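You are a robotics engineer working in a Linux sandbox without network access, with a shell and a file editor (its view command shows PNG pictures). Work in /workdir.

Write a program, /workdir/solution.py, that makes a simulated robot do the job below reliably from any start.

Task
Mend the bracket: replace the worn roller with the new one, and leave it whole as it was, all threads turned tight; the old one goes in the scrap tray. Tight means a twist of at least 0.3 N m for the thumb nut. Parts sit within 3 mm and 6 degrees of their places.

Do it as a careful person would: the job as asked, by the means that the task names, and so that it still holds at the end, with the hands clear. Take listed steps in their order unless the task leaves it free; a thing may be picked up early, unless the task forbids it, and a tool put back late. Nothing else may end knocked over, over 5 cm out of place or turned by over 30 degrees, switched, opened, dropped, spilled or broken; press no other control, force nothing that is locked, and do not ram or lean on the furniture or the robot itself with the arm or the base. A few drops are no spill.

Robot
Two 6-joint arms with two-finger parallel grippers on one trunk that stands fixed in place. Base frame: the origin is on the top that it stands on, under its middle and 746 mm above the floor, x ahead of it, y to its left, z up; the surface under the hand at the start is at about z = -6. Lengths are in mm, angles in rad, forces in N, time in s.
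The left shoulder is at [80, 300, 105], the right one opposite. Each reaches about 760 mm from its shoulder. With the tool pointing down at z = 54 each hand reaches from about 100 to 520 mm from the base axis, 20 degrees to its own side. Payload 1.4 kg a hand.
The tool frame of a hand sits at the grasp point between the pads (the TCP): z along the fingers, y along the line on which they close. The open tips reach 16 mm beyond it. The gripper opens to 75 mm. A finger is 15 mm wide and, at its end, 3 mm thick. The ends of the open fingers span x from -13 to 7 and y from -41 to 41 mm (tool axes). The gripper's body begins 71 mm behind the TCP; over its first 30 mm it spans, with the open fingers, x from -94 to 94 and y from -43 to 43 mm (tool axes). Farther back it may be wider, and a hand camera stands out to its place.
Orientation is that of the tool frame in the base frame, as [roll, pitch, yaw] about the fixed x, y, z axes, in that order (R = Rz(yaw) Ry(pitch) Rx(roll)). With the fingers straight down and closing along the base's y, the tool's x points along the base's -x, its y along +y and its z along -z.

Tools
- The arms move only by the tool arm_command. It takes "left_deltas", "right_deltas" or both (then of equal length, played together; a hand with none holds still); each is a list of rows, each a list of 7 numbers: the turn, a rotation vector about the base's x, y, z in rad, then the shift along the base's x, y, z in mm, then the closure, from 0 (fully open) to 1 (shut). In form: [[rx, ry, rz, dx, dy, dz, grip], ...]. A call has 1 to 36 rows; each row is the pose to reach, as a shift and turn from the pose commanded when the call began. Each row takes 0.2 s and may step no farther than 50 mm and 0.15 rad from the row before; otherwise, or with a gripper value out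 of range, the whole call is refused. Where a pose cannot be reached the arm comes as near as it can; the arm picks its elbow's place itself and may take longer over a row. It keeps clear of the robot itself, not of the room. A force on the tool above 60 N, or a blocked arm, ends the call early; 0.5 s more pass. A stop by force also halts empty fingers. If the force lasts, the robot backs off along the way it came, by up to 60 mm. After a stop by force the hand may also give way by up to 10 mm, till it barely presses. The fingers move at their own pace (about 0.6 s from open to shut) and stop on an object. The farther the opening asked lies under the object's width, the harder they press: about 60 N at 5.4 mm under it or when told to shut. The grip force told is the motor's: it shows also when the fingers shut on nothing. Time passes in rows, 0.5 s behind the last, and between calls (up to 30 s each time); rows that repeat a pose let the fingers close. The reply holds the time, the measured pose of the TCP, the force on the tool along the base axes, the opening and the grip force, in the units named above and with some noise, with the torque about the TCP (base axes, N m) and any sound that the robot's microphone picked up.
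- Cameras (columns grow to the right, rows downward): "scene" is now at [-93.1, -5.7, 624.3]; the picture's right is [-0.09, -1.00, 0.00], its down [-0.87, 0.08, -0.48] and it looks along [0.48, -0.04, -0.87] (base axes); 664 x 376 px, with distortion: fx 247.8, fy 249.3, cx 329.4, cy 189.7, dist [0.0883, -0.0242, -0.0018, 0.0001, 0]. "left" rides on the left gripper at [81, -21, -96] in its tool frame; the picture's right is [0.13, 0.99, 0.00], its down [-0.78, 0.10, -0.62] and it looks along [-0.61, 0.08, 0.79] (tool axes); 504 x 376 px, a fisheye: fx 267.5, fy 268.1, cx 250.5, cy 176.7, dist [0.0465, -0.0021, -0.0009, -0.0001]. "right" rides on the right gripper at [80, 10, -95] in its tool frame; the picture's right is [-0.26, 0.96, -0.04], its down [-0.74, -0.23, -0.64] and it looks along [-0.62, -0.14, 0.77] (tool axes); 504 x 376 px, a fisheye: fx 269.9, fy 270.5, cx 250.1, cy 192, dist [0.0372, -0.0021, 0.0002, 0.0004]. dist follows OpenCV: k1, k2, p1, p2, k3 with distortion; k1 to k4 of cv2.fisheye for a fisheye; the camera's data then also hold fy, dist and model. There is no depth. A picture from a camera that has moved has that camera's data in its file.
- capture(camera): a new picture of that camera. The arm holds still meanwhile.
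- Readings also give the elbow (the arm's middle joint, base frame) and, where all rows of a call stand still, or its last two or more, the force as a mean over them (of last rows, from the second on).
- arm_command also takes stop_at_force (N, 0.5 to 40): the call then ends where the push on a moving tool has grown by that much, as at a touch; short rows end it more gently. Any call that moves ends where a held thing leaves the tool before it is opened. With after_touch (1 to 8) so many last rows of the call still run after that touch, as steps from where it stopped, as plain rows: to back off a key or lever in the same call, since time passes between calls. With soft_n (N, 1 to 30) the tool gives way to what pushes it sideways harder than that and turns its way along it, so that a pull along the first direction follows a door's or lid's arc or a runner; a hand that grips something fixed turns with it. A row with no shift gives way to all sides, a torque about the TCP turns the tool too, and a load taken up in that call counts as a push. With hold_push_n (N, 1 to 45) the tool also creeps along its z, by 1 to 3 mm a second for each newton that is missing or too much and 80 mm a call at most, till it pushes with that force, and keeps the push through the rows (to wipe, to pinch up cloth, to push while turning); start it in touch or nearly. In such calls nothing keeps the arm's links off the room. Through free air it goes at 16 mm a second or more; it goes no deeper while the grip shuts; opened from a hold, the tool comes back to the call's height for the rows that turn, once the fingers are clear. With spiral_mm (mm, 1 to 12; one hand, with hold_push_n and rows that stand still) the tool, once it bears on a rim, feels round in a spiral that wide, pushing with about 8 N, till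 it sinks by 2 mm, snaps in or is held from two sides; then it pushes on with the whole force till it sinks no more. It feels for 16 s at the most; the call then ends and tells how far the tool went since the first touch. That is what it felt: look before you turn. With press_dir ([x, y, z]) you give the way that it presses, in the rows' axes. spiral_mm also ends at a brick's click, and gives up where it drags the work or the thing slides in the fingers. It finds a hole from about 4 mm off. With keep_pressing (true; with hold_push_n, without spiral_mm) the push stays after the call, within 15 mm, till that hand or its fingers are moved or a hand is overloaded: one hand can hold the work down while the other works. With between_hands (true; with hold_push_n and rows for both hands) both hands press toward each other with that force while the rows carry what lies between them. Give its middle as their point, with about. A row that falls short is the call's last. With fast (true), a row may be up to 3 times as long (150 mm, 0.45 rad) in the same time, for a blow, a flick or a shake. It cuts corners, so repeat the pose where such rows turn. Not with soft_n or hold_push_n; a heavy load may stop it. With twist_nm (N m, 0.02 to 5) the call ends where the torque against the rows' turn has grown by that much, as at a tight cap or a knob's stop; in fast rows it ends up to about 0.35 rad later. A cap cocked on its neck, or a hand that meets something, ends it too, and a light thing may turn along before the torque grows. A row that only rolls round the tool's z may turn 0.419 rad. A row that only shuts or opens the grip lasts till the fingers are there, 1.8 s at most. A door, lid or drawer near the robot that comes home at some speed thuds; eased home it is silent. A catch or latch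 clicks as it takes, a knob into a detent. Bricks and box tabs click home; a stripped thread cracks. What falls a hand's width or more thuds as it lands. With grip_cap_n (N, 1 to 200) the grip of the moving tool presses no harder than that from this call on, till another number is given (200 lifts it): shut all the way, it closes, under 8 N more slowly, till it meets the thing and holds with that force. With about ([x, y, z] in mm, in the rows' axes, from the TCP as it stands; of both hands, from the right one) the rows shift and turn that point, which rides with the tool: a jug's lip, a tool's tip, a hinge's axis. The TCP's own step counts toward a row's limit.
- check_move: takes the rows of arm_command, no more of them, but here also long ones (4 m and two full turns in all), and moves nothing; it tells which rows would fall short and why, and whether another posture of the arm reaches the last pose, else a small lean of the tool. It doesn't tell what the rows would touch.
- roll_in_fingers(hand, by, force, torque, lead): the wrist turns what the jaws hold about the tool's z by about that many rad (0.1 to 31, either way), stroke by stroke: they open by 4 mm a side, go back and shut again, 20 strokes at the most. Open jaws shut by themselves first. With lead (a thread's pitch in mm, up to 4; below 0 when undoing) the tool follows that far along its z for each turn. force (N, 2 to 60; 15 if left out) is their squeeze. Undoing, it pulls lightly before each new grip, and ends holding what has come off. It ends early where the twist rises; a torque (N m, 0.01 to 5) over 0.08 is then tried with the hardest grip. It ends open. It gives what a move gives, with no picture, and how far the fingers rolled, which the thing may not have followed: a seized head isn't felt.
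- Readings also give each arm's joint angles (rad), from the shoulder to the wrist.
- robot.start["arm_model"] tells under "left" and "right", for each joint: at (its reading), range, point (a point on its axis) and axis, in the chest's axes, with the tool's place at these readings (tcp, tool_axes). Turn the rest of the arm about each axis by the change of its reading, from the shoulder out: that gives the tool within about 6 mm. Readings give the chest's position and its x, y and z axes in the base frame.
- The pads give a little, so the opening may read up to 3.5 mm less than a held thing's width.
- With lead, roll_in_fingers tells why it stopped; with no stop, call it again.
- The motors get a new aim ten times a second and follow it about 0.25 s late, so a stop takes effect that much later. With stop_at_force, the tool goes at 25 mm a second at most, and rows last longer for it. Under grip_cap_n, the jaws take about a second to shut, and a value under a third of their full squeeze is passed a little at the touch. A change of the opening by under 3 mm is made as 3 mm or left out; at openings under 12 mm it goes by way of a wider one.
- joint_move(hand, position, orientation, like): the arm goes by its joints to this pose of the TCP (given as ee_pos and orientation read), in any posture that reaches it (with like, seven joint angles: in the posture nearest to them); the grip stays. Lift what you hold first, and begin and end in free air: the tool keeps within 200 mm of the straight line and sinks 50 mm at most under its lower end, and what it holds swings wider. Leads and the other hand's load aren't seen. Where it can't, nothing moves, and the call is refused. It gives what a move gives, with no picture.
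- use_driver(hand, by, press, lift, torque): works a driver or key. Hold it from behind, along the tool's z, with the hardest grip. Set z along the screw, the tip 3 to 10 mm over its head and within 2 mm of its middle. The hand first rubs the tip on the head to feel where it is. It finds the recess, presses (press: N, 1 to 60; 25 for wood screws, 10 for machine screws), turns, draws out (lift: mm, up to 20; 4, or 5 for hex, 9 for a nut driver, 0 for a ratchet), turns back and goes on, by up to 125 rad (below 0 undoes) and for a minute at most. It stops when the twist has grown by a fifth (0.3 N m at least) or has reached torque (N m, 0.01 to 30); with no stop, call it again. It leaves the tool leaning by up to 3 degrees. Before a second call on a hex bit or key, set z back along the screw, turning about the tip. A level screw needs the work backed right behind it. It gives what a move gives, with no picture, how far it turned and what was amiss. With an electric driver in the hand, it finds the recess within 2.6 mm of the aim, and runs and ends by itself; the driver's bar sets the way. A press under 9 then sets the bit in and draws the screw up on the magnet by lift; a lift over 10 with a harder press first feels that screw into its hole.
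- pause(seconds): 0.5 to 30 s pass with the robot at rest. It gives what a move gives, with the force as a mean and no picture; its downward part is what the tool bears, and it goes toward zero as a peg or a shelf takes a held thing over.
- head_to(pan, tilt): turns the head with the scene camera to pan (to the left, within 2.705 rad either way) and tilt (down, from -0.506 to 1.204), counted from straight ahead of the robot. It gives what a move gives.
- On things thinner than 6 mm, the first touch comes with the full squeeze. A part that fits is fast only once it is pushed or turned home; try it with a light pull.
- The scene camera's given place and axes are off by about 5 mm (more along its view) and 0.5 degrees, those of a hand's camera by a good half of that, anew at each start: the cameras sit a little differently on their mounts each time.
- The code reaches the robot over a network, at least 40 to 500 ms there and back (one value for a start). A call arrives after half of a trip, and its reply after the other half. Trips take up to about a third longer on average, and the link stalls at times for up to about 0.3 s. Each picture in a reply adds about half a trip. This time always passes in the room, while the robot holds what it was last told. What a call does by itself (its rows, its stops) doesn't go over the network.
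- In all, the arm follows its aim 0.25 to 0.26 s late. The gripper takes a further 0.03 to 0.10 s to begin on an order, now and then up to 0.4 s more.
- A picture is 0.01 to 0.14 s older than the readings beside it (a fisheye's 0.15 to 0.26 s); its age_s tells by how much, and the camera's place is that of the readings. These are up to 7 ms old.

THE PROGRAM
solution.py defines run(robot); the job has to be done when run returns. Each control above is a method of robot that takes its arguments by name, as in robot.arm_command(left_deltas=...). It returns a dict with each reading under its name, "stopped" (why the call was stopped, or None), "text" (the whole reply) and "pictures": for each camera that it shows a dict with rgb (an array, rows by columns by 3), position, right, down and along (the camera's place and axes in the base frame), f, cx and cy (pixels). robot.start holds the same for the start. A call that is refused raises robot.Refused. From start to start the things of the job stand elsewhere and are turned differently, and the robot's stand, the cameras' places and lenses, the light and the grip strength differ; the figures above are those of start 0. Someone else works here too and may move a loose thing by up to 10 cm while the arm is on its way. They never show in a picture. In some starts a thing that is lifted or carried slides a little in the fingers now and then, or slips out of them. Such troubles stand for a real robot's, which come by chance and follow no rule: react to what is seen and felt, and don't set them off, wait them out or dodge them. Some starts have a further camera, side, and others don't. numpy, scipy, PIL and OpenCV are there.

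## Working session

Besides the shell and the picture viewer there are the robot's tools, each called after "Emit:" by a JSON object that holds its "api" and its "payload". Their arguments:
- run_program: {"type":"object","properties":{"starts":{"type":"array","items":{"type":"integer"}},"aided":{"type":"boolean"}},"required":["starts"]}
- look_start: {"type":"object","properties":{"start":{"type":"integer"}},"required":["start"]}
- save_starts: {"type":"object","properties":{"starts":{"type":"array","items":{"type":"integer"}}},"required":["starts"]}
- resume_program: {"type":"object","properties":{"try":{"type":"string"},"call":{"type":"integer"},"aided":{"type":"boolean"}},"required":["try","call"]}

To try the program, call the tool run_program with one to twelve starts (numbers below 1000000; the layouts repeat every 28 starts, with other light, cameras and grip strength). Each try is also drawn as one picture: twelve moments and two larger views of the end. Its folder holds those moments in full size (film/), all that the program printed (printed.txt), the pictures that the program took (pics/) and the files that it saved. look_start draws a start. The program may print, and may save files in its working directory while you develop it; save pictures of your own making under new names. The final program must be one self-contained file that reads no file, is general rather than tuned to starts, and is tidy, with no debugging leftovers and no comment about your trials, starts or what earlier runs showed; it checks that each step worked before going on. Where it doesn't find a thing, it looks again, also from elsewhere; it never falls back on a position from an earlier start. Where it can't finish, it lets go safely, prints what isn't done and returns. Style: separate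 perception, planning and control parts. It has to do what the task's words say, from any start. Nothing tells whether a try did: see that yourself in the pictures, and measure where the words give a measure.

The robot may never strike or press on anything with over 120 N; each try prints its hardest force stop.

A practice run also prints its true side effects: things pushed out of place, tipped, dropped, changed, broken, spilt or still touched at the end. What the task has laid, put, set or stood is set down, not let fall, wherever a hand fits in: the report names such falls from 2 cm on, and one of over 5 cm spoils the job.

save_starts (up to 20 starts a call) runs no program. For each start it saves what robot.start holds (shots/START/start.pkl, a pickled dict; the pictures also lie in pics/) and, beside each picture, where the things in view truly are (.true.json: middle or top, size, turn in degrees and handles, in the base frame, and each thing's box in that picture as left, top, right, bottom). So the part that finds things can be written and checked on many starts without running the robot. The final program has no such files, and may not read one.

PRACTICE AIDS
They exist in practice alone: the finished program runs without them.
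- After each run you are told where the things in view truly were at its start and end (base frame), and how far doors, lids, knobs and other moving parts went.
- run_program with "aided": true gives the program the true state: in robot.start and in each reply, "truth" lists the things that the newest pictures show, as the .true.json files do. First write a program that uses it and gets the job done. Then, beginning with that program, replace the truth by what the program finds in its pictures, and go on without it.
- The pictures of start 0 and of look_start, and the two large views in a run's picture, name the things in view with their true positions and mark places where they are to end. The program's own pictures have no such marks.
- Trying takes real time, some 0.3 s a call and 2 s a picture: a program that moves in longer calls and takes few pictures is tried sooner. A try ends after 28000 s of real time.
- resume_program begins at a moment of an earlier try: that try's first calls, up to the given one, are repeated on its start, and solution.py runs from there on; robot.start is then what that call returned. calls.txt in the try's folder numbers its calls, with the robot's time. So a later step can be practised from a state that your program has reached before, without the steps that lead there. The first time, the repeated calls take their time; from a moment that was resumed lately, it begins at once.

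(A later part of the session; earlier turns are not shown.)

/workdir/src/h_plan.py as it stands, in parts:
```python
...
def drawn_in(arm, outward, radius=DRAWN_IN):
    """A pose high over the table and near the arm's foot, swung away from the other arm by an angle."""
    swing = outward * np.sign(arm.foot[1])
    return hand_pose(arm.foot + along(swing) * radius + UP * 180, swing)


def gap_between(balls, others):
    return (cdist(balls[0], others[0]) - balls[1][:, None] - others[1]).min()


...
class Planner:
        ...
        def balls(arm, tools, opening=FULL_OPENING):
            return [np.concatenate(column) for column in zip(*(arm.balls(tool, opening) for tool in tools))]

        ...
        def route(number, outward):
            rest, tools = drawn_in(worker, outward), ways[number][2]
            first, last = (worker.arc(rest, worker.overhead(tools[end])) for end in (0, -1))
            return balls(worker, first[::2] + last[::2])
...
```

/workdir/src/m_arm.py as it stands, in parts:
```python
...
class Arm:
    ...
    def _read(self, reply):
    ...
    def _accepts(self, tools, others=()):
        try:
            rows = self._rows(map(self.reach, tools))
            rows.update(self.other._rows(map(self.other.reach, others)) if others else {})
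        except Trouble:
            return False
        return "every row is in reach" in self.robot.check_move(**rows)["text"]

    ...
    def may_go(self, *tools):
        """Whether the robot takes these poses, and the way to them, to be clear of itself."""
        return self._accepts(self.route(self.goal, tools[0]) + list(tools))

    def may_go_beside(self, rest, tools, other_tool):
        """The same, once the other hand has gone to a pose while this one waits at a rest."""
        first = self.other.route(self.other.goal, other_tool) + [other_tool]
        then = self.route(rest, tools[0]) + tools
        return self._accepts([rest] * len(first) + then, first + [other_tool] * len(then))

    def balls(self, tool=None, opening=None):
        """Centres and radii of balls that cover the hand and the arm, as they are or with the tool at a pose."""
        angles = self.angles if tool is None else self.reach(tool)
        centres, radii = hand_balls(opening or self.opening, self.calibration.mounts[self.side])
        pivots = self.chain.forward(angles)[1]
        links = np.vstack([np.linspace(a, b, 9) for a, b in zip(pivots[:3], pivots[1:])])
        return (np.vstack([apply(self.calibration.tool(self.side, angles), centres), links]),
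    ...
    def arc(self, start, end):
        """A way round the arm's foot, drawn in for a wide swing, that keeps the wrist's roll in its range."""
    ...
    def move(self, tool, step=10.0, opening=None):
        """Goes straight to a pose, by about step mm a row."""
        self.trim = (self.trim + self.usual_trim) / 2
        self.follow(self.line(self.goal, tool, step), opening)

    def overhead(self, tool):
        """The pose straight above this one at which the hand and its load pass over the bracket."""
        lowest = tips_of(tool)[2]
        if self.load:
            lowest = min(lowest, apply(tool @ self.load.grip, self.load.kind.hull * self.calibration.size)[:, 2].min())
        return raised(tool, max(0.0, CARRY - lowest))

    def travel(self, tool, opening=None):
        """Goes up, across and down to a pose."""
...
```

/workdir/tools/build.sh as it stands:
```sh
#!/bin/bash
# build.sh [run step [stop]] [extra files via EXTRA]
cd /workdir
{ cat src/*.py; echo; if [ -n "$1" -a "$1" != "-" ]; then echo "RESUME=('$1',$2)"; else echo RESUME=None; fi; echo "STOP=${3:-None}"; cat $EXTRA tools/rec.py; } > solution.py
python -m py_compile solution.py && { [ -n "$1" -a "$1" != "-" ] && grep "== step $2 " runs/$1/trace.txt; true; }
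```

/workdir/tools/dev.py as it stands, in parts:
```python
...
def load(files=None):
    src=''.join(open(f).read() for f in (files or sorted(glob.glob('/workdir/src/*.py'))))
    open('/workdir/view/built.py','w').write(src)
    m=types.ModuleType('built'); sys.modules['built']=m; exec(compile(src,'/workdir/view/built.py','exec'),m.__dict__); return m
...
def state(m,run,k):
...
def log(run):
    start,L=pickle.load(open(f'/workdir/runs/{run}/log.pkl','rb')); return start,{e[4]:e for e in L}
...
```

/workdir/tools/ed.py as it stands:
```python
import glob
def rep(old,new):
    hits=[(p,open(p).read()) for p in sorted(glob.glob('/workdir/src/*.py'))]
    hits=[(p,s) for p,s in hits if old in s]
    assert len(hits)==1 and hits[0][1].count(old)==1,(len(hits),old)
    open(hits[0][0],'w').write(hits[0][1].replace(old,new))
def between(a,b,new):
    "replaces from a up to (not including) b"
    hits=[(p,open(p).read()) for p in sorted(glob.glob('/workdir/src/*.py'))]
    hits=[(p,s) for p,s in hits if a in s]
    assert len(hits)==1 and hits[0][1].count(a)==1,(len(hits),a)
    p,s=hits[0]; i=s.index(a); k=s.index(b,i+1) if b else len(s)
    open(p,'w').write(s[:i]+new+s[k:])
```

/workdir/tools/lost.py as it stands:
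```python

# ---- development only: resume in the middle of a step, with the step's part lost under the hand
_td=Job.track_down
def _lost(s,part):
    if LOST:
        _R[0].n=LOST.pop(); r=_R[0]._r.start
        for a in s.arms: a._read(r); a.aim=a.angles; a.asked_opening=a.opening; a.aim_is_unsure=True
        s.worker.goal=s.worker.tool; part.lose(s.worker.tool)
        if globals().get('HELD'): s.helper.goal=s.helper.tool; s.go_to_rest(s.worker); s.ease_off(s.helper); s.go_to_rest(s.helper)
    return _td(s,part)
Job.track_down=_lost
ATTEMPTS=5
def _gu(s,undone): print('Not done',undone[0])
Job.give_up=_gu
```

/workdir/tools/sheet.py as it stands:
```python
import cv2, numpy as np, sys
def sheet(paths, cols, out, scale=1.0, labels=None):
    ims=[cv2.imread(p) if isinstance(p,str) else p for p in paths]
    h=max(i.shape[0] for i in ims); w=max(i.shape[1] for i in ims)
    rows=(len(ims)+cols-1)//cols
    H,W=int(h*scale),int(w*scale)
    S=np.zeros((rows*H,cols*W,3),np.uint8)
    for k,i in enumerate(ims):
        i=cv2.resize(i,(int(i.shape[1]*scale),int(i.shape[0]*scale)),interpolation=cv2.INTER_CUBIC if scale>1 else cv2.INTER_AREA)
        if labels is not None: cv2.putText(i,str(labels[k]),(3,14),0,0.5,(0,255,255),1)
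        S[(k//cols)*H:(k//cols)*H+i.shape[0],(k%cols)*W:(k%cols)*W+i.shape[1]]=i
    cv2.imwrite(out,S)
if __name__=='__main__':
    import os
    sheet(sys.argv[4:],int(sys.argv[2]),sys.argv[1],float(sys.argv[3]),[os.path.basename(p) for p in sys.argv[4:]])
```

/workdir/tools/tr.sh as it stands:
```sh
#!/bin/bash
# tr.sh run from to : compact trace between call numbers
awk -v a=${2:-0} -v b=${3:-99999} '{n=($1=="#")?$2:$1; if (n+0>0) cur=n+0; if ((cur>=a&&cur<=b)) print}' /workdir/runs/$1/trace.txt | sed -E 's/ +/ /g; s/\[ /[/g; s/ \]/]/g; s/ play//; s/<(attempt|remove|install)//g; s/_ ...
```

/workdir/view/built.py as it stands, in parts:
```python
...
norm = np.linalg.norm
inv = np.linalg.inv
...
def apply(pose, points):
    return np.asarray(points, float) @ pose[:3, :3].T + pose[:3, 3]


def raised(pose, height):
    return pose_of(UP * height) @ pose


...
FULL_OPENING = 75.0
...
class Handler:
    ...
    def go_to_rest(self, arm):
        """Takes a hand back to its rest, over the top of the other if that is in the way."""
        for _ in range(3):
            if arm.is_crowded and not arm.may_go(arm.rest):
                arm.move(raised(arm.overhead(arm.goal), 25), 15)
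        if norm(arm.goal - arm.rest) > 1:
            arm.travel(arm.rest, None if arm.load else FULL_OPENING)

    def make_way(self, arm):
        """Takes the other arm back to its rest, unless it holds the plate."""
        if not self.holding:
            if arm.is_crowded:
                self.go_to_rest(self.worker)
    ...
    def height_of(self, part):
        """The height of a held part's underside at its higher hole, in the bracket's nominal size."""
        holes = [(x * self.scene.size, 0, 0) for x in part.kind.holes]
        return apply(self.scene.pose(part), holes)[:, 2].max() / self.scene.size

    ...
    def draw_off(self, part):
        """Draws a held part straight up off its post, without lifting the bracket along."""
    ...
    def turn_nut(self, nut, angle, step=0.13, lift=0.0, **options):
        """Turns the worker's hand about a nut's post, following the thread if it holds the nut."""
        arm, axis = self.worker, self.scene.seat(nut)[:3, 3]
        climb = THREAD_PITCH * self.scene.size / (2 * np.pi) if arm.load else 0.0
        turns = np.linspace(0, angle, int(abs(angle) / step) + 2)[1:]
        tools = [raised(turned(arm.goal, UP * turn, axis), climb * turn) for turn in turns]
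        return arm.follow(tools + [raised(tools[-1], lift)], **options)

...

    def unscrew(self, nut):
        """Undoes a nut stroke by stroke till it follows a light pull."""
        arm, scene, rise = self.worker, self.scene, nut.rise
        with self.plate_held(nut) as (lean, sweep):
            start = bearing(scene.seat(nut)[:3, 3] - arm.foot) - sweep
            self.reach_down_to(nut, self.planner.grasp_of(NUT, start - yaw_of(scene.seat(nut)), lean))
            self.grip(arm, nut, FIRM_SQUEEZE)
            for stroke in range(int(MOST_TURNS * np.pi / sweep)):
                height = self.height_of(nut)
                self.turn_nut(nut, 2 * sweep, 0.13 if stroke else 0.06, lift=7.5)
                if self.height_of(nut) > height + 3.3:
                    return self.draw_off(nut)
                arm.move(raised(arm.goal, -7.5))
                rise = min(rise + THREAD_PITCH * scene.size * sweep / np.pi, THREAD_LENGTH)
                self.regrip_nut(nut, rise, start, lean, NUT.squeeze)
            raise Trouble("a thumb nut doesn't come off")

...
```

```bash
cd /workdir && W=230 tools/tr.sh 038_start232 0 1000 | grep -v -e ' match ' -e settle | cut -c1-230 | head -75
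```

```text
== step 0 take off the thumb nut call 21 t 0 size 0.9272 bracket [378.22 -135.77 -92.88]
 99 [travel<go_to_rest<_lost] r tips [-93. 1. 141.5] F [1.0, 0.5, -1.0] Tz -0.02 g 0.0 o 40.6
 # 100 arm_command ['stopped in row 5 (left hand): the arm was blocked (arm near the other arm); the commanded pose is now the measured one']
While trying to take off the thumb nut: the right arm was stopped in row 5 (left hand): the arm was blocked (arm near the other arm); the commanded pose is now the measured one
 # 101 check_move ['right hand would fall short: row 2, 3, 4, 5, 6 (row 2: the arm would meet the other arm; short by 16.0 mm and 0.017 rad; another posture of the arm reaches the last pose)']
 102 [move<go_to_rest<make_way] r tips [-51.3 -48.4 166.8] F [-1.4, -2.3, -1.2] Tz 0.02 g 0.0 o 74.7
 # 103 check_move ['right hand would fall short: row 3, 4, 5, 6, 7, 8 (row 3: the arm would meet the other arm; short by 49.0 mm and 0.367 rad; another posture of the arm reaches the last pose)']
 104 [move<go_to_rest<make_way] r tips [-51.7 -47.2 191.4] F [1.4, 0.8, 0.8] Tz 0.02 g 0.1 o 74.7
 106 [travel<go_to_rest<make_way] r tips [-51.5 -47.1 191.6] F [0.2, 0.1, 0.0] Tz 0.02 g 0.1 o 74.7
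 107 [travel<go_to_rest<make_way] r tips [182.9 -128.5 195.9] F [-0.1, 0.4, -0.1] Tz 0.01 g 0.0 o 74.7
 108 [travel<go_to_rest<make_way] l tips [-39.6 -26.3 136.2] F [-0.4, 0.6, -0.4] Tz 0.0 g 0.1 o 14.3
 109 [travel<go_to_rest<make_way] l tips [-461.5 -161.2 197.1] F [0.5, 0.1, 0.2] Tz 0.0 g 0.1 o 75.0
 110 [travel<hover<look_at_post] r tips [-97.8 5.7 142.4] F [0.0, 0.2, 0.3] Tz 0.0 g 0.0 o 74.7
 112 [travel<go_to_rest<make_way] r tips [183.8 -129.6 196.4] F [0.7, 0.6, -0.5] Tz -0.01 g 0.1 o 74.7
 114 [travel<go_to_rest<make_way] r tips [264.8 -142.3 195.3] F [-0.4, 0.3, 0.4] Tz 0.01 g 0.0 o 74.7
 115 [travel<hover<touch_plate] l tips [-75.6 -125.2 168.] F [0.2, 0.6, 0.0] Tz 0.02 g 0.0 o 75.0
 117 [travel<hover<touch_plate] l tips [-77. -126.5 165.7] F [0.0, 0.5, -0.5] Tz 0.02 g 0.1 o 75.0
 119 [move<touch_plate<plate_held] l tips [-41.1 -42.6 166.6] F [-0.2, 1.5, 0.2] Tz -0.01 g 0.1 o 13.6
 120 [move<touch_plate<plate_held] l tips [-38.9 -41. 56.3] F [-0.3, 0.3, 0.5] Tz 0.01 g 0.1 o 13.6
 122 [move<touch_plate<plate_held] l tips [-39.7 -40.8 37.6] F [-0.1, -0.1, 0.8] Tz -0.01 g 0.0 o 13.6
 125 [move<touch_plate<plate_held] l tips [-39.6 -40.8 25.5] F [0.2, -0.3, 0.9] Tz 0.01 g 0.0 o 13.6
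 126 [bear_down<plate_held<__enter__] l tips [-40.3 -43.3 19.2] F [-1.2, 0.7, 18.2] Tz -0.05 g 0.0 o 12.4
 127 [travel<hover<reach_down_to] r tips [-94.5 -0.2 124.8] F [-0.1, 1.1, -0.6] Tz 0.01 g 0.0 o 44.6
 129 [move<reach_down_to<unscrew] r tips [-94.2 -0.6 124.7] F [-0.2, -1.5, -0.4] Tz 0.01 g 0.0 o 44.6
 130 [move<reach_down_to<unscrew] r tips [-94.5 -0.3 109.1] F [0.4, 1.4, 0.6] Tz 0.0 g 0.1 o 44.6
 131 [shut<grip<unscrew] r tips [-94.5 0.3 109.2] F [0.8, 0.5, 0.1] Tz 0.0 g 57.0 o 26.0
 # 132 arm_command ['stopped in row 30 (right hand): the held thing left the tool; the commanded pose is now the measured one']
 133 [open<let_go<_command] r tips [-100.8 10.3 111.7] F [2.5, 1.4, 1.2] Tz 0.01 g 0.1 o 41.2
 137 [travel<go_to_rest<plate_held] r tips [-97.7 1.5 140.2] F [-0.6, -0.2, -0.9] Tz 0.04 g 0.0 o 41.2
 138 [travel<go_to_rest<plate_held] r tips [260.5 -146.4 192.8] F [0.5, -0.5, 0.5] Tz 0.02 g 0.0 o 75.0
 139 [ease_off<plate_held<__exit__] l tips [-33.8 -40.9 24.9] F [0.8, -1.2, 3.6] Tz 0.01 g 0.1 o 13.3
 140 [travel<go_to_rest<plate_held] l tips [-45.1 -47.1 117.6] F [-0.1, 0.1, -0.2] Tz 0.01 g 0.0 o 13.6
 141 [travel<go_to_rest<plate_held] l tips [-462.9 -167.1 198.4] F [0.1, -0.5, 0.3] Tz -0.04 g 0.1 o 75.0
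While trying to take off the thumb nut: the thumb nut slipped out of the fingers
 142 [travel<hover<look_at_post] r tips [-96.8 -0.2 140.4] F [-1.3, -0.7, -0.8] Tz 0.03 g 0.1 o 75.0
While trying to take off the thumb nut: the bracket isn't where it was
 145 [travel<go_to_rest<make_way] r tips [103. -332.2 192.8] F [0.8, -0.3, -0.2] Tz 0.01 g 0.0 o 75.0
 147 [travel<go_to_rest<make_way] r tips [49.5 -270.9 192.5] F [-0.6, -0.1, 0.2] Tz -0.05 g 0.0 o 75.0
 148 [travel<hover<touch_plate] l tips [-221.8 -41.6 167.1] F [0.5, -0.2, 0.2] Tz 0.01 g 0.0 o 75.0
 150 [move<touch_plate<plate_held] l tips [-133.6 -41.5 166.] F [-1.3, 1.0, -1.2] Tz 0.01 g 0.0 o 13.9
 151 [move<touch_plate<plate_held] l tips [-132.2 -41.9 56.9] F [-0.5, -0.2, 1.3] Tz 0.03 g 0.0 o 13.9
 153 [move<touch_plate<plate_held] l tips [-131. -42.7 38.2] F [-0.5, -0.3, -0.3] Tz -0.01 g 0.1 o 13.9
 156 [move<touch_plate<plate_held] l tips [-130.5 -41.5 26.4] F [0.0, 0.6, 2.4] Tz 0.01 g 0.2 o 13.9
 157 [bear_down<plate_held<__enter__] l tips [-136.1 -42.5 17.7] F [-0.1, 0.9, 16.2] Tz -0.05 g 0.0 o 12.7
 158 [travel<hover<reach_down_to] r tips [-96.1 -1.8 125.3] F [-0.2, 0.9, -0.1] Tz 0.01 g 0.1 o 43.1
 160 [move<reach_down_to<unscrew] r tips [-96. -2.3 125.] F [-1.5, -0.2, -0.7] Tz 0.0 g 0.1 o 43.1
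 161 [move<reach_down_to<unscrew] r tips [-95.7 -0.3 106.9] F [0.0, 0.4, 0.0] Tz -0.01 g 0.1 o 43.1
 162 [shut<grip<unscrew] r tips [-95.6 -0.7 104.5] F [-0.1, 0.6, 1.2] Tz 0.07 g 56.8 o 27.3
 164 [turn_nut<unscrew] r tips [-93.7 -1.5 110.5] F [-1.3, -0.4, -1.3] Tz 0.03 g 57.2 o 27.3 part [-94.2 -1.7 102.]
 165 [move<draw_off<unscrew] r tips [-92.2 -1.4 125.2] F [-3.0, -2.7, -2.0] Tz 0.04 g 57.2 o 27.3 part [-92.7 -1.5 116.7]
 169 [travel<go_to_rest<plate_held] r tips [46.6 -268.7 193.6] F [1.0, 1.2, 0.0] Tz -0.02 g 56.9 o 27.3 part [46.8 -268.4 185.1]
 170 [ease_off<plate_held<__exit__] l tips [-130.1 -41.1 27.1] F [-0.5, 0.7, 0.5] Tz -0.01 g 0.1 o 13.9
 171 [move<travel<go_to_rest] l tips [-132.8 -39.8 137.5] F [0.2, -0.2, -1.5] Tz 0.0 g 0.0 o 13.9
 172 [travel<go_to_rest<plate_held] l tips [-459.3 133.3 195.1] F [0.1, 0.5, -0.3] Tz 0.02 g 0.2 o 74.7
 174 [travel<lay_aside] r tips [110.6 -220. 147.6] F [-0.3, 0.1, -0.3] Tz 0.0 g 57.4 o 27.3 part [111.1 -219.6 139.1]
 176 [move<set_down<lay_aside] r tips [113.2 -218.7 27.8] F [0.0, 0.5, 1.0] Tz -0.01 g 56.9 o 27.3 part [113.7 -218.3 19.3]
 177 gauge True r tips [113.2 -218.9 27.8] F [0.0, 0.5, 1.0] Tz -0.01 g 56.9 o 27.3 part [114.9 -217.4 24.2]
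 178 [move<set_down<lay_aside] r tips [111.5 -219.5 11.7] F [-0.9, -0.2, 0.0] Tz 0.0 g 57.0 o 27.3 part [113.2 -218.1 8.1]
 179 [move<set_down<lay_aside] r tips [111.7 -219.6 1.4] F [0.9, -0.8, 3.7] Tz -0.02 g 56.8 o 27.3 part [113.4 -218.1 -2.2]
 180 [move<set_down<lay_aside] r tips [111.6 -219.5 1.6] F [0.5, -1.2, 1.9] Tz -0.01 g 57.0 o 27.3 part [113.3 -218.1 -2.]
 181 [open<let_go<release] r tips [111.5 -219.7 1.2] F [0.9, -0.1, -0.4] Tz 0.0 g 0.0 o 41.2
 182 [move<set_down<lay_aside] r tips [110.3 -221. 47.2] F [-0.2, -0.2, -0.7] Tz -0.01 g 0.1 o 41.2
 183 spot thumb nut True [324.2 -318. -2.]
```

View /workdir/runs/038_start232/film.png

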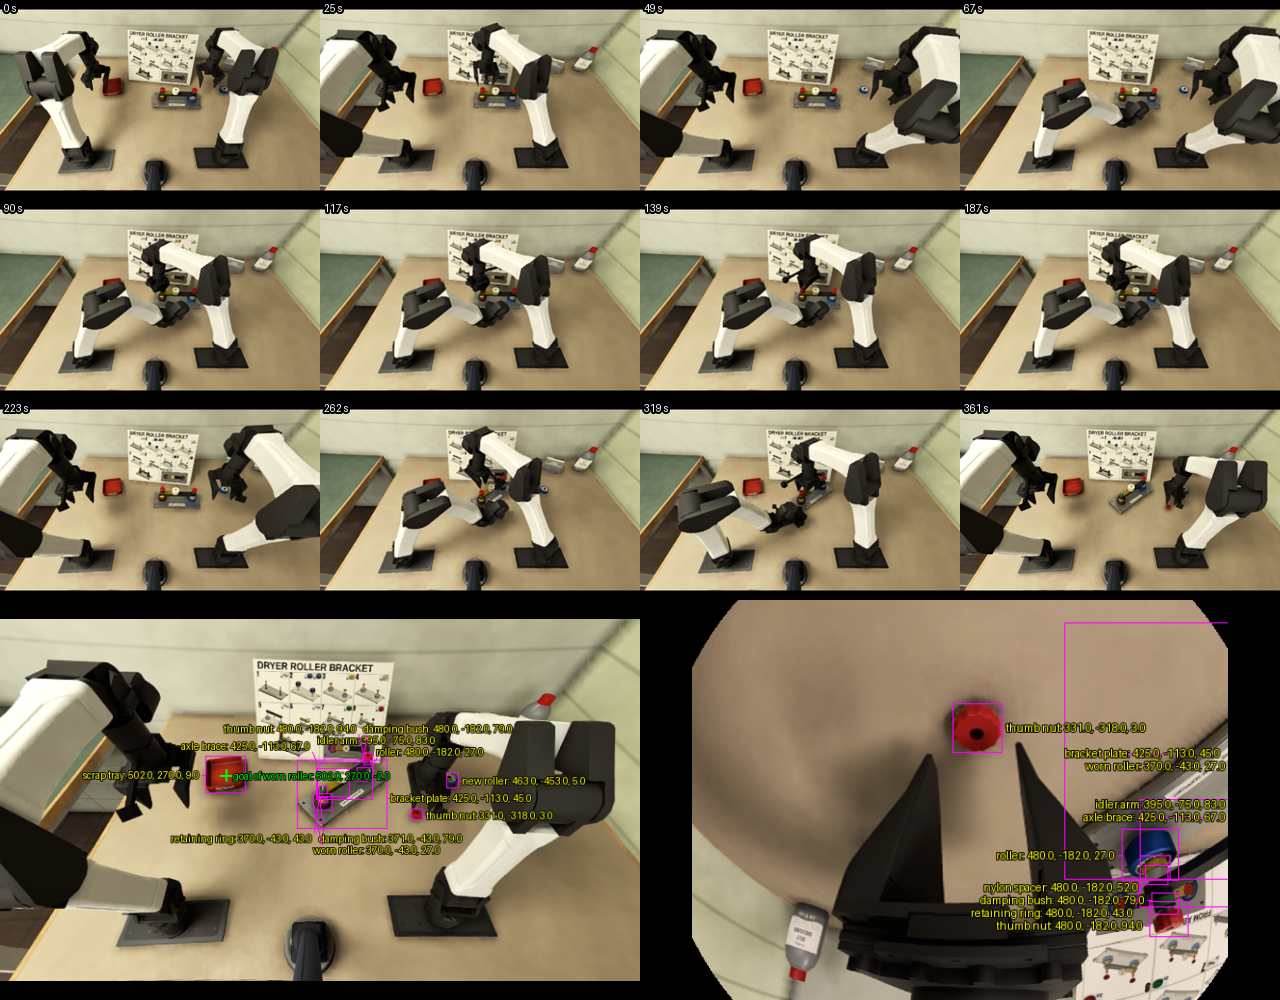

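```bash
cd /workdir && sed -n '126,140p' runs/038_start232/calls.txt; cat > solution.py <<'E'
import numpy as np
def run(robot):
    r=robot.start
    print(r['right_ee_pos'],r['right_opening'],r['right_grip_force'],r['right_orientation'])
    robot.capture(camera='right')
    for k in range(12):
        r=robot.arm_command(right_deltas=[[0,0,0.06,0,0,0,1],[0,0,0.12,0,0,0.02,1]])
        print(k,r['right_ee_pos'],r['right_ft_force'],r['right_torque'],r['right_opening'],r['left_ee_pos'],r['stopped'],[l for l in r['text'].split('\n') if l.startswith('heard')])
        if r['stopped'] or abs(r['right_torque'][2])>0.9: break
    robot.capture(camera='right')
E
```

```text
126 243.8 s arm_command
127 248.5 s arm_command
128 248.6 s capture
129 249.6 s arm_command
130 250.7 s arm_command
131 251.7 s arm_command
132 258.8 s arm_command
133 260.0 s arm_command
134 260.2 s check_move
135 260.3 s check_move
136 260.5 s check_move
137 261.7 s arm_command
138 266.4 s arm_command
139 268.2 s arm_command
140 270.3 s arm_command
```

Emit:
{"api": "resume_program", "payload": {"try": "038_start232", "call": 131}}

```text
start 232: the program ran to its end; ended at 265 s after 14 calls; force stops 0; side effects: dr plate is still touched; dr nut0 is still touched; picture: runs/039_start232/film.png
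truly, at the start (base frame, mm): bracket plate middle [389.0, -139.0, 45.0], turned -93.0 degrees; new roller middle [463.0, -453.0, 5.0], turned 162.0 degrees; roller middle [384.0, -227.0, 27.0], turned -93.0 degrees; axle brace middle [389.0, -139.0, 67.0], turned -93.0 degrees; idler arm middle [391.0, -90.0, 83.0], turned -93.0 degrees; damping bush middle [393.0, -50.0, 79.0], turned -93.0 degrees; damping bush middle [384.0, -227.0, 79.0], turned -93.0 degrees; retaining ring middle [393.0, -50.0, 43.0], turned -93.0 degrees; retaining ring middle [384.0, -227.0, 43.0], turned -93.0 degrees; thumb nut middle [393.0, -50.0, 94.0], turned 0.0 degrees; thumb nut middle [384.0, -227.0, 94.0], turned -146.0 degrees; worn roller middle [393.0, -50.0, 27.0], turned -93.0 degrees; scrap top [502.0, 270.0, -2.0], turned -79.0 degrees; scrap tray middle [502.0, 270.0, 9.0], turned -79.0 degrees; leaflet middle [642.0, -49.0, 127.0], turned -99.0 degrees; drum belt box middle [677.0, -576.0, 24.0], turned -122.0 degrees
truly, at the end (base frame, mm): bracket plate middle [389.0, -139.0, 45.0], turned -93.0 degrees; new roller middle [463.0, -453.0, 5.0], turned 162.0 degrees; roller middle [385.0, -227.0, 27.0], turned -93.0 degrees; nylon spacer middle [393.0, -50.0, 52.0], turned -93.0 degrees; nylon spacer middle [385.0, -227.0, 52.0], turned -93.0 degrees; axle brace middle [389.0, -139.0, 67.0], turned -93.0 degrees; idler arm middle [391.0, -90.0, 83.0], turned -93.0 degrees; damping bush middle [393.0, -50.0, 79.0], turned -93.0 degrees; damping bush middle [384.0, -227.0, 79.0], turned -93.0 degrees; retaining ring middle [393.0, -50.0, 43.0], turned -93.0 degrees; retaining ring middle [385.0, -227.0, 43.0], turned -93.0 degrees; thumb nut middle [393.0, -50.0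, 102.0], turned 96.0 degrees; thumb nut middle [385.0, -227.0, 94.0], turned -146.0 degrees; worn roller middle [393.0, -50.0, 27.0], turned -93.0 degrees; scrap top [502.0, 270.0, -2.0], turned -79.0 degrees; leaflet middle [642.0, -49.0, 127.0], turned -99.0 degrees
[390.7, -41.8, 113.7] 26.0 57.2 [3.101, 0.078, 2.215]
0 [390.7, -42.2, 113.3] [-2.9, -1.2, -0.4] [0.03, -0.38, -0.45] 26.0 [340.3, -94.8, 25.4] None []
1 [390.7, -42.5, 116.3] [1.1, 1.0, 0.6] [0.0, 0.01, 0.02] 26.0 [340.3, -94.8, 25.4] None []
2 [391.2, -43.3, 115.4] [-2.2, -2.2, -0.9] [0.0, -0.02, -0.01] 26.0 [340.3, -94.7, 25.4] None []
3 [390.3, -42.3, 116.7] [1.0, 0.3, 0.1] [-0.02, 0.0, 0.0] 26.0 [340.3, -94.8, 25.4] None []
4 [391.4, -43.3, 116.6] [1.0, 0.8, 0.7] [-0.01, 0.02, -0.07] 26.0 [340.3, -94.8, 25.4] None []
5 [391.2, -42.1, 116.2] [3.9, 2.0, 0.8] [-0.02, 0.04, -0.04] 26.0 [340.3, -94.8, 25.4] None []
6 [391.0, -42.9, 116.6] [-1.4, -1.4, -1.4] [0.01, -0.02, -0.04] 26.0 [340.3, -94.8, 25.4] None []
7 [391.2, -42.5, 116.3] [1.3, -0.5, 0.6] [0.01, 0.01, -0.05] 26.0 [340.3, -94.8, 25.4] None []
8 [391.4, -42.5, 117.0] [-0.7, -0.7, -1.0] [-0.02, 0.01, -0.02] 26.0 [340.3, -94.8, 25.4] None []
9 [391.3, -42.3, 116.6] [-0.9, -0.3, -0.4] [0.01, 0.01, -0.02] 26.0 [340.3, -94.8, 25.4] None []
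10 [392.2, -42.5, 116.9] [2.5, 3.2, 1.3] [-0.01, 0.04, -0.04] 26.0 [340.4, -94.7, 25.4] None []
11 [391.7, -42.0, 116.4] [2.5, 2.1, 1.7] [-0.02, 0.03, 0.01] 26.0 [340.3, -94.8, 25.4] None []
```

```bash
cd /workdir && python - <<'E'
import sys; sys.path.insert(0,'tools')
from ed import *
rep('''    def unscrew(self, nut):
        """Undoes a nut stroke by stroke till it follows a light pull."""
''','''    def comes_off(self, nut, angle, step):
        """Undoes a held nut by an angle, and tells whether it then follows a light pull."""
        height = self.height_of(nut)
        self.turn_nut(nut, angle, step, lift=7.5)
        if self.height_of(nut) > height + 3.3:
            return True
        self.worker.move(raised(self.worker.goal, -7.5))
        return False

    def unscrew(self, nut):
        """Undoes a nut stroke by stroke. One that has fallen back on its post may only need freeing."""
''')
rep('''                height = self.height_of(nut)
                self.turn_nut(nut, 2 * sweep, 0.13 if stroke else 0.06, lift=7.5)
                if self.height_of(nut) > height + 3.3:
                    return self.draw_off(nut)
                arm.move(raised(arm.goal, -7.5))
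''','''                is_loose = rise and not stroke and self.comes_off(nut, 0.15, 0.06)
                if is_loose or self.comes_off(nut, 2 * sweep, 0.13 if stroke else 0.06):
                    return self.draw_off(nut)
''')
from dev import *
m=load(); j=state(m,'030_start232',0); j.arms[0].other,j.arms[1].other=j.arms[::-1]
s,L=log('030_start232')
for a in j.arms: a._read(L[96][2]); a.goal=a.tool
w,h=j.worker,j.helper
for outward in (0,0.4,0.8):
  for up in (0,10,25,50):
    rest=m.drawn_in(w,outward); st=m.raised(w.overhead(w.goal),up)
    print(outward,up,[round(m.gap_between(w.balls(t,75),h.balls())) for t in [st]+w.arc(st,rest)[:11]])
print([ (k,L[k][0]) for k in range(21,34)])
for k in range(21,34):
    if L[k][0]=='arm_command': print(k,list(L[k][1]),L[k][2]['right_ee_pos'])
E
```

```text
0 0 [43, 29, 19, 11, 5, 3, 9, 15, 22, 28, 33, 39]
0 10 [48, 36, 27, 20, 14, 13, 17, 23, 28, 34, 39, 44]
0 25 [56, 47, 40, 34, 28, 27, 30, 34, 39, 43, 47, 51]
0 50 [74, 67, 61, 55, 51, 50, 52, 54, 56, 59, 62, 65]
0.4 0 [43, 29, 19, 11, 5, 3, 10, 17, 22, 29, 37, 45]
0.4 10 [48, 36, 27, 20, 14, 13, 18, 24, 29, 35, 42, 50]
0.4 25 [56, 47, 40, 34, 28, 27, 31, 36, 40, 45, 51, 57]
0.4 50 [74, 67, 61, 55, 51, 50, 52, 55, 59, 62, 66, 70]
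0.8 0 [43, 29, 19, 11, 5, 3, 11, 17, 25, 35, 44, 54]
0.8 10 [48, 36, 27, 20, 14, 13, 18, 24, 31, 40, 50, 59]
0.8 25 [56, 47, 40, 34, 28, 27, 31, 37, 42, 49, 57, 67]
0.8 50 [74, 67, 61, 55, 51, 50, 53, 57, 60, 65, 72, 79]
[(21, 'capture'), (22, 'arm_command'), (23, 'check_move'), (24, 'arm_command'), (25, 'arm_command'), (26, 'capture'), (27, 'arm_command'), (28, 'capture'), (29, 'arm_command'), (30, 'arm_command'), (31, 'capture'), (32, 'arm_command'), (33, 'arm_command')]
22 ['right_deltas'] [262.3, -304.8, 191.3]
24 ['right_deltas'] [245.0, -382.1, 190.8]
25 ['left_deltas'] [245.1, -382.1, 190.8]
27 ['left_deltas'] [245.1, -382.1, 190.8]
29 ['left_deltas'] [245.1, -382.0, 190.8]
30 ['left_deltas'] [245.1, -382.1, 190.8]
32 ['left_deltas'] [245.1, -382.1, 190.8]
33 ['left_deltas'] [245.1, -382.1, 190.8]
```

```bash
cd /workdir && python - <<'E'
import sys; sys.path.insert(0,'tools')
from ed import *
rep('''        for _ in range(3):
            if arm.is_crowded and not arm.may_go(arm.rest):
                arm.move(raised(arm.overhead(arm.goal), 25), 15)
        if norm(arm.goal - arm.rest) > 1:
            arm.travel(arm.rest, None if arm.load else FULL_OPENING)
''','''        if norm(arm.goal - arm.rest) > 1:
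            top = arm.overhead(arm.goal)
            rise = arm.is_crowded and max((0, 25, 50, 75), key=lambda way: arm.leeway(raised(top, way), arm.rest))
            if rise:
                arm.move(raised(top, rise), 15)
            arm.travel(arm.rest, None if arm.load else FULL_OPENING)
''')
rep('''    def may_go_beside(self, rest, tools, other_tool):
        """The same, once the other hand has gone to a pose while this one waits at a rest."""
        first = self.other.route(self.other.goal, other_tool) + [other_tool]
        then = self.route(rest, tools[0]) + tools
        return self._accepts([rest] * len(first) + then, first + [other_tool] * len(then))
''','''    def may_go_beside(self, rest, tools, other_tool):
        """The same, once the other hand has gone to a pose while this one waits at a rest."""
        first = self.other.route(self.other.goal, other_tool) + [other_tool]
        then = self.route(rest, tools[0]) + tools
        return self._accepts([rest] * len(first) + then, first + [other_tool] * len(then))

    def leeway(self, start, end):
        """Whether the robot allows the way between two high poses, and its gap to the other arm, up to an ample one."""
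        others, tools = self.other.balls(), [start] + self.arc(start, end)
        gap = min(gap_between(self.balls(tool, FULL_OPENING), others) for tool in tools)
        return self._accepts(self.route(start, end)), min(gap, 18)
''')
E
python tools/unused.py; echo "LOST=[95]; HELD=1" > /tmp/x.py; EXTRA="/tmp/x.py tools/lost.py" tools/build.sh 030_start232 0 1
```

```text
unused ['_', '__init__', 'run']
2416 lines; long: []
== step 0 take off the thumb nut call 21 t 39.1 size 0.9272 bracket [ 378.22 -135.77  -92.88]
```

Emit:
{"api": "resume_program", "payload": {"try": "030_start232", "call": 95}}

```text
start 232: the program ran to its end; ended at 284 s after 60 calls; force stops 0; side effects: none; picture: runs/040_start232/film.png
truly, at the start (base frame, mm): bracket plate middle [389.0, -139.0, 45.0], turned -93.0 degrees; new roller middle [463.0, -453.0, 5.0], turned 162.0 degrees; roller middle [384.0, -227.0, 27.0], turned -93.0 degrees; axle brace middle [389.0, -139.0, 67.0], turned -93.0 degrees; idler arm middle [391.0, -90.0, 83.0], turned -93.0 degrees; damping bush middle [393.0, -50.0, 79.0], turned -93.0 degrees; damping bush middle [384.0, -227.0, 79.0], turned -93.0 degrees; retaining ring middle [393.0, -50.0, 43.0], turned -93.0 degrees; retaining ring middle [384.0, -227.0, 43.0], turned -93.0 degrees; thumb nut middle [393.0, -50.0, 94.0], turned 0.0 degrees; thumb nut middle [384.0, -227.0, 94.0], turned -146.0 degrees; worn roller middle [393.0, -50.0, 27.0], turned -93.0 degrees; scrap top [502.0, 270.0, -2.0], turned -79.0 degrees; scrap tray middle [502.0, 270.0, 9.0], turned -79.0 degrees; leaflet middle [642.0, -49.0, 127.0], turned -99.0 degrees; drum belt box middle [677.0, -576.0, 24.0], turned -122.0 degrees
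truly, at the end (base frame, mm): bracket plate middle [389.0, -139.0, 45.0], turned -93.0 degrees; new roller middle [463.0, -453.0, 5.0], turned 162.0 degrees; roller middle [385.0, -227.0, 27.0], turned -93.0 degrees; nylon spacer middle [393.0, -50.0, 52.0], turned -93.0 degrees; nylon spacer middle [385.0, -227.0, 52.0], turned -93.0 degrees; axle brace middle [389.0, -139.0, 67.0], turned -93.0 degrees; idler arm middle [391.0, -90.0, 83.0], turned -93.0 degrees; damping bush middle [393.0, -50.0, 79.0], turned -93.0 degrees; damping bush middle [385.0, -227.0, 79.0], turned -93.0 degrees; retaining ring middle [393.0, -50.0, 43.0], turned -93.0 degrees; retaining ring middle [385.0, -227.0, 43.0], turned -93.0 degrees; thumb nut middle [331.0, -318.0, 3.0], turned 64.0 degrees; thumb nut middle [385.0, -227.0, 94.0], turned -146.0 degrees; worn roller middle [393.0, -50.0, 27.0], turned -93.0 degrees; scrap top [502.0, 270.0, -2.0], turned -79.0 degrees; scrap tray middle [502.0, 270.0, 9.0], turned -79.0 degrees
While trying to take off the thumb nut: the right arm was stopped in row 6 (left hand): the arm was blocked (arm near the other arm); the commanded pose is now the measured one
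['== step 0 take off the thumb nut call 21 t 0 size 0.9272 bra']
real 116 cpu 8
```

```bash
cd /workdir && W=230 tools/tr.sh 040_start232 0 1000 | grep -v -e ' match ' -e settle | cut -c1-200 | head -36; python - <<'E'
import sys; sys.path.insert(0,'tools')
from dev import *
s,L=log('040_start232')
for k in sorted(L)[:12]:
    if L[k][0]=='arm_command': print(k,list(L[k][1]),L[k][2]['right_ee_pos'],L[k][2]['left_ee_pos'],L[k][2]['left_ft_force'],L[k][2]['right_ft_force'],L[k][2]['stopped'])
m=load(); j=state(m,'030_start232',0); j.arms[0].other,j.arms[1].other=j.arms[::-1]
for k in sorted(L)[:12]:
    if L[k][0]=='arm_command':
        for a in j.arms: a._read(L[k][2])
        A,B=j.worker.balls(),j.helper.balls(); D=m.cdist(A[0],B[0])-A[1][:,None]-B[1]; i,q=np.unravel_index(D.argmin(),D.shape)
        print(k,round(D.min()),i,q,m.apply(m.inv(j.worker.tool),A[0][i]).round(),m.apply(m.inv(j.helper.tool),B[0][q]).round())
E
```

```text
== step 0 take off the thumb nut call 21 t 0 size 0.9272 bracket [378.22 -135.77 -92.88]
 100 [move<go_to_rest<_lost] r tips [-94. 1.9 165.6] F [-1.3, -1.7, -1.9] Tz 0.01 g 0.1 o 40.6
 101 [travel<go_to_rest<_lost] r tips [-94.1 1.9 165.7] F [0.7, 0.2, -0.2] Tz 0.03 g 0.0 o 40.6
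 # 102 arm_command ['right hand out of reach, approached as far as the arm can: row 6 (row 6: the arm would meet the other arm; short by 4.0 mm and 0.0 rad)', 'stopped in row 6 (left hand): the arm wa
While trying to take off the thumb nut: the right arm was stopped in row 6 (left hand): the arm was blocked (arm near the other arm); the commanded pose is now the measured one
 # 103 check_move ['right hand would fall short: row 2, 3, 4, 5, 6, 7 (row 2: the arm would meet the other arm; short by 5.0 mm and 0.0 rad; another posture of the arm reaches the last pose)']
 107 [move<go_to_rest<make_way] r tips [-35.5 -68.1 192.8] F [-0.5, -0.3, -0.4] Tz 0.0 g 0.2 o 74.7
 108 [travel<go_to_rest<make_way] r tips [-35.2 -67.8 192.6] F [0.4, 0.2, 0.0] Tz 0.02 g 0.1 o 74.7
 109 [travel<go_to_rest<make_way] r tips [184. -127.7 197.9] F [-0.1, 0.5, 0.7] Tz 0.04 g 0.0 o 74.7
 110 [travel<go_to_rest<make_way] l tips [-39.9 -26.9 135.9] F [-0.4, 1.7, -0.8] Tz -0.02 g 0.0 o 14.3
 111 [travel<go_to_rest<make_way] l tips [-462.1 -161.9 197.3] F [-0.7, -0.7, -0.1] Tz 0.01 g 0.0 o 75.0
 112 [travel<hover<look_at_post] r tips [-100. 6.2 143.3] F [-2.5, -2.4, -2.0] Tz 0.02 g 0.1 o 74.7
 114 [travel<go_to_rest<make_way] r tips [184.2 -130.1 196.6] F [0.4, -0.1, -0.1] Tz -0.02 g 0.0 o 74.7
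 116 [travel<go_to_rest<make_way] r tips [265.3 -142.7 195.6] F [-0.3, 0.4, -1.4] Tz 0.03 g 0.0 o 74.7
 117 [travel<hover<touch_plate] l tips [-74.5 -124.6 167.5] F [0.6, -0.2, 0.2] Tz -0.04 g 0.1 o 75.0
 119 [travel<hover<touch_plate] l tips [-75.8 -125.9 167.] F [0.5, 0.5, 0.4] Tz 0.01 g 0.0 o 75.0
 121 [move<touch_plate<plate_held] l tips [-42.2 -42.4 166.3] F [-0.9, 1.5, -1.1] Tz 0.03 g 0.1 o 13.6
 122 [move<touch_plate<plate_held] l tips [-39.8 -40.5 55.6] F [-0.3, 0.0, 0.3] Tz 0.01 g 0.0 o 13.6
 124 [move<touch_plate<plate_held] l tips [-39.9 -40.9 37.4] F [0.3, 0.1, 0.2] Tz -0.02 g 0.0 o 13.6
 127 [move<touch_plate<plate_held] l tips [-39.2 -40.7 25.4] F [-0.9, 1.1, 1.0] Tz 0.01 g 0.0 o 13.6
 128 [bear_down<plate_held<__enter__] l tips [-39.4 -44.2 19.2] F [-1.4, -0.7, 16.6] Tz -0.01 g 0.0 o 12.4
 129 [travel<hover<reach_down_to] r tips [-93.5 -0.9 125.8] F [-0.2, 1.0, -0.6] Tz 0.01 g 0.0 o 44.6
 131 [move<reach_down_to<unscrew] r tips [-93.7 -1.1 124.8] F [-1.9, -2.4, -1.2] Tz 0.02 g 0.1 o 44.6
 132 [move<reach_down_to<unscrew] r tips [-94.6 0.2 110.4] F [1.1, 0.0, 0.8] Tz 0.05 g 0.0 o 44.6
 133 [shut<grip<unscrew] r tips [-94.3 0.5 109.1] F [0.9, 0.0, 1.4] Tz 0.01 g 56.8 o 26.0
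 134 [turn_nut<comes_off<unscrew] r tips [-92.9 0.6 114.6] F [1.4, 1.0, 0.1] Tz 0.01 g 57.3 o 26.0 part [-93.5 -0.1 106.5]
 135 [move<draw_off<unscrew] r tips [-94.3 -0.6 132.] F [-1.6, -0.3, -0.7] Tz -0.03 g 57.2 o 26.0 part [-94.9 -1.2 123.8]
 140 [move<go_to_rest<plate_held] r tips [-97.6 5.2 172.5] F [0.2, 0.2, -0.8] Tz 0.0 g 57.3 o 26.0 part [-98.6 5.2 164.4]
 141 [travel<go_to_rest<plate_held] r tips [262.2 -144.3 195.1] F [1.5, -0.1, -0.2] Tz 0.02 g 56.9 o 26.0 part [261.8 -145.4 187.]
 142 [ease_off<plate_held<__exit__] l tips [-40.3 -40. 26.3] F [0.2, -1.6, 0.0] Tz 0.04 g 0.2 o 13.6
 143 [move<travel<go_to_rest] l tips [-40.7 -39.3 136.] F [1.0, -0.3, -0.8] Tz 0.03 g 0.1 o 13.6
 144 [travel<go_to_rest<plate_held] l tips [-464.2 -168.5 194.6] F [0.6, -0.1, 1.0] Tz 0.02 g 0.1 o 75.0
 146 [travel<lay_aside] r tips [197.3 -53.7 148.1] F [0.4, -0.4, -1.2] Tz 0.01 g 57.3 o 26.0 part [197.4 -54.5 139.9]
 148 [move<set_down<lay_aside] r tips [197.2 -51.6 29.6] F [-0.9, 0.0, 0.5] Tz -0.05 g 57.1 o 26.0 part [197.2 -52.4 21.5]
 149 gauge True r tips [197.6 -51.8 29.3] F [-0.9, 0.0, 0.5] Tz -0.05 g 57.1 o 26.0 part [197.8 -52.7 21.5]
 150 [move<set_down<lay_aside] r tips [196.5 -50.8 17.3] F [-1.9, 0.1, 0.2] Tz 0.04 g 57.0 o 26.0 part [196.8 -51.7 9.4]
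100 ['right_deltas'] [394.3, -43.3, 167.2] [344.2, -97.4, 32.8] [0.2, 0.0, 0.1] [-1.3, -1.7, -1.9] None
101 ['right_deltas'] [394.3, -43.2, 167.3] [344.2, -97.3, 32.8] [-0.5, 0.6, 0.7] [0.7, 0.2, -0.2] None
102 ['right_deltas'] [326.4, -93.8, 170.5] [345.0, -97.5, 33.8] [0.8, 0.1, 0.1] [0.1, -0.4, 0.3] stopped in row 6 (left hand): the arm was blocked (arm near the other arm); the commanded pose is now the measured one
107 ['right_deltas'] [326.5, -93.1, 192.3] [345.0, -97.4, 33.8] [-0.4, 0.1, -0.2] [-0.5, -0.3, -0.4] None
100 67 62 61 [-7. 21. 14.] [ -2.  42. -80.]
101 67 62 61 [-7. 21. 14.] [ -2.  42. -80.]
102 32 62 6 [-7. 38. 14.] [-73.  28. -92.]
107 50 62 6 [-7. 38. 14.] [-73.  28. -92.]
```

```bash
cd /workdir && python - <<'E'
import sys; sys.path.insert(0,'tools')
from ed import *
rep("        return self._accepts(self.route(start, end)), min(gap, 18)\n",
    "        return self._accepts([raised(tool, -10) for tool in tools[:self.ROWS]]), min(gap, 18)\n")
E
python tools/unused.py; tools/build.sh; tail -c 300 solution.py | head -3; grep -n '^RESUME\|^STOP\|DROP_\|^LOST' solution.py
```

```text
unused ['_', '__init__', 'run']
2416 lines; long: []
s.pkl','wb')); print('real',round(_time.time()-t),'cpu',round(_time.process_time()))
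Arm.sounds=""
Handler.holding=False
2417:RESUME=None
2418:STOP=None
```

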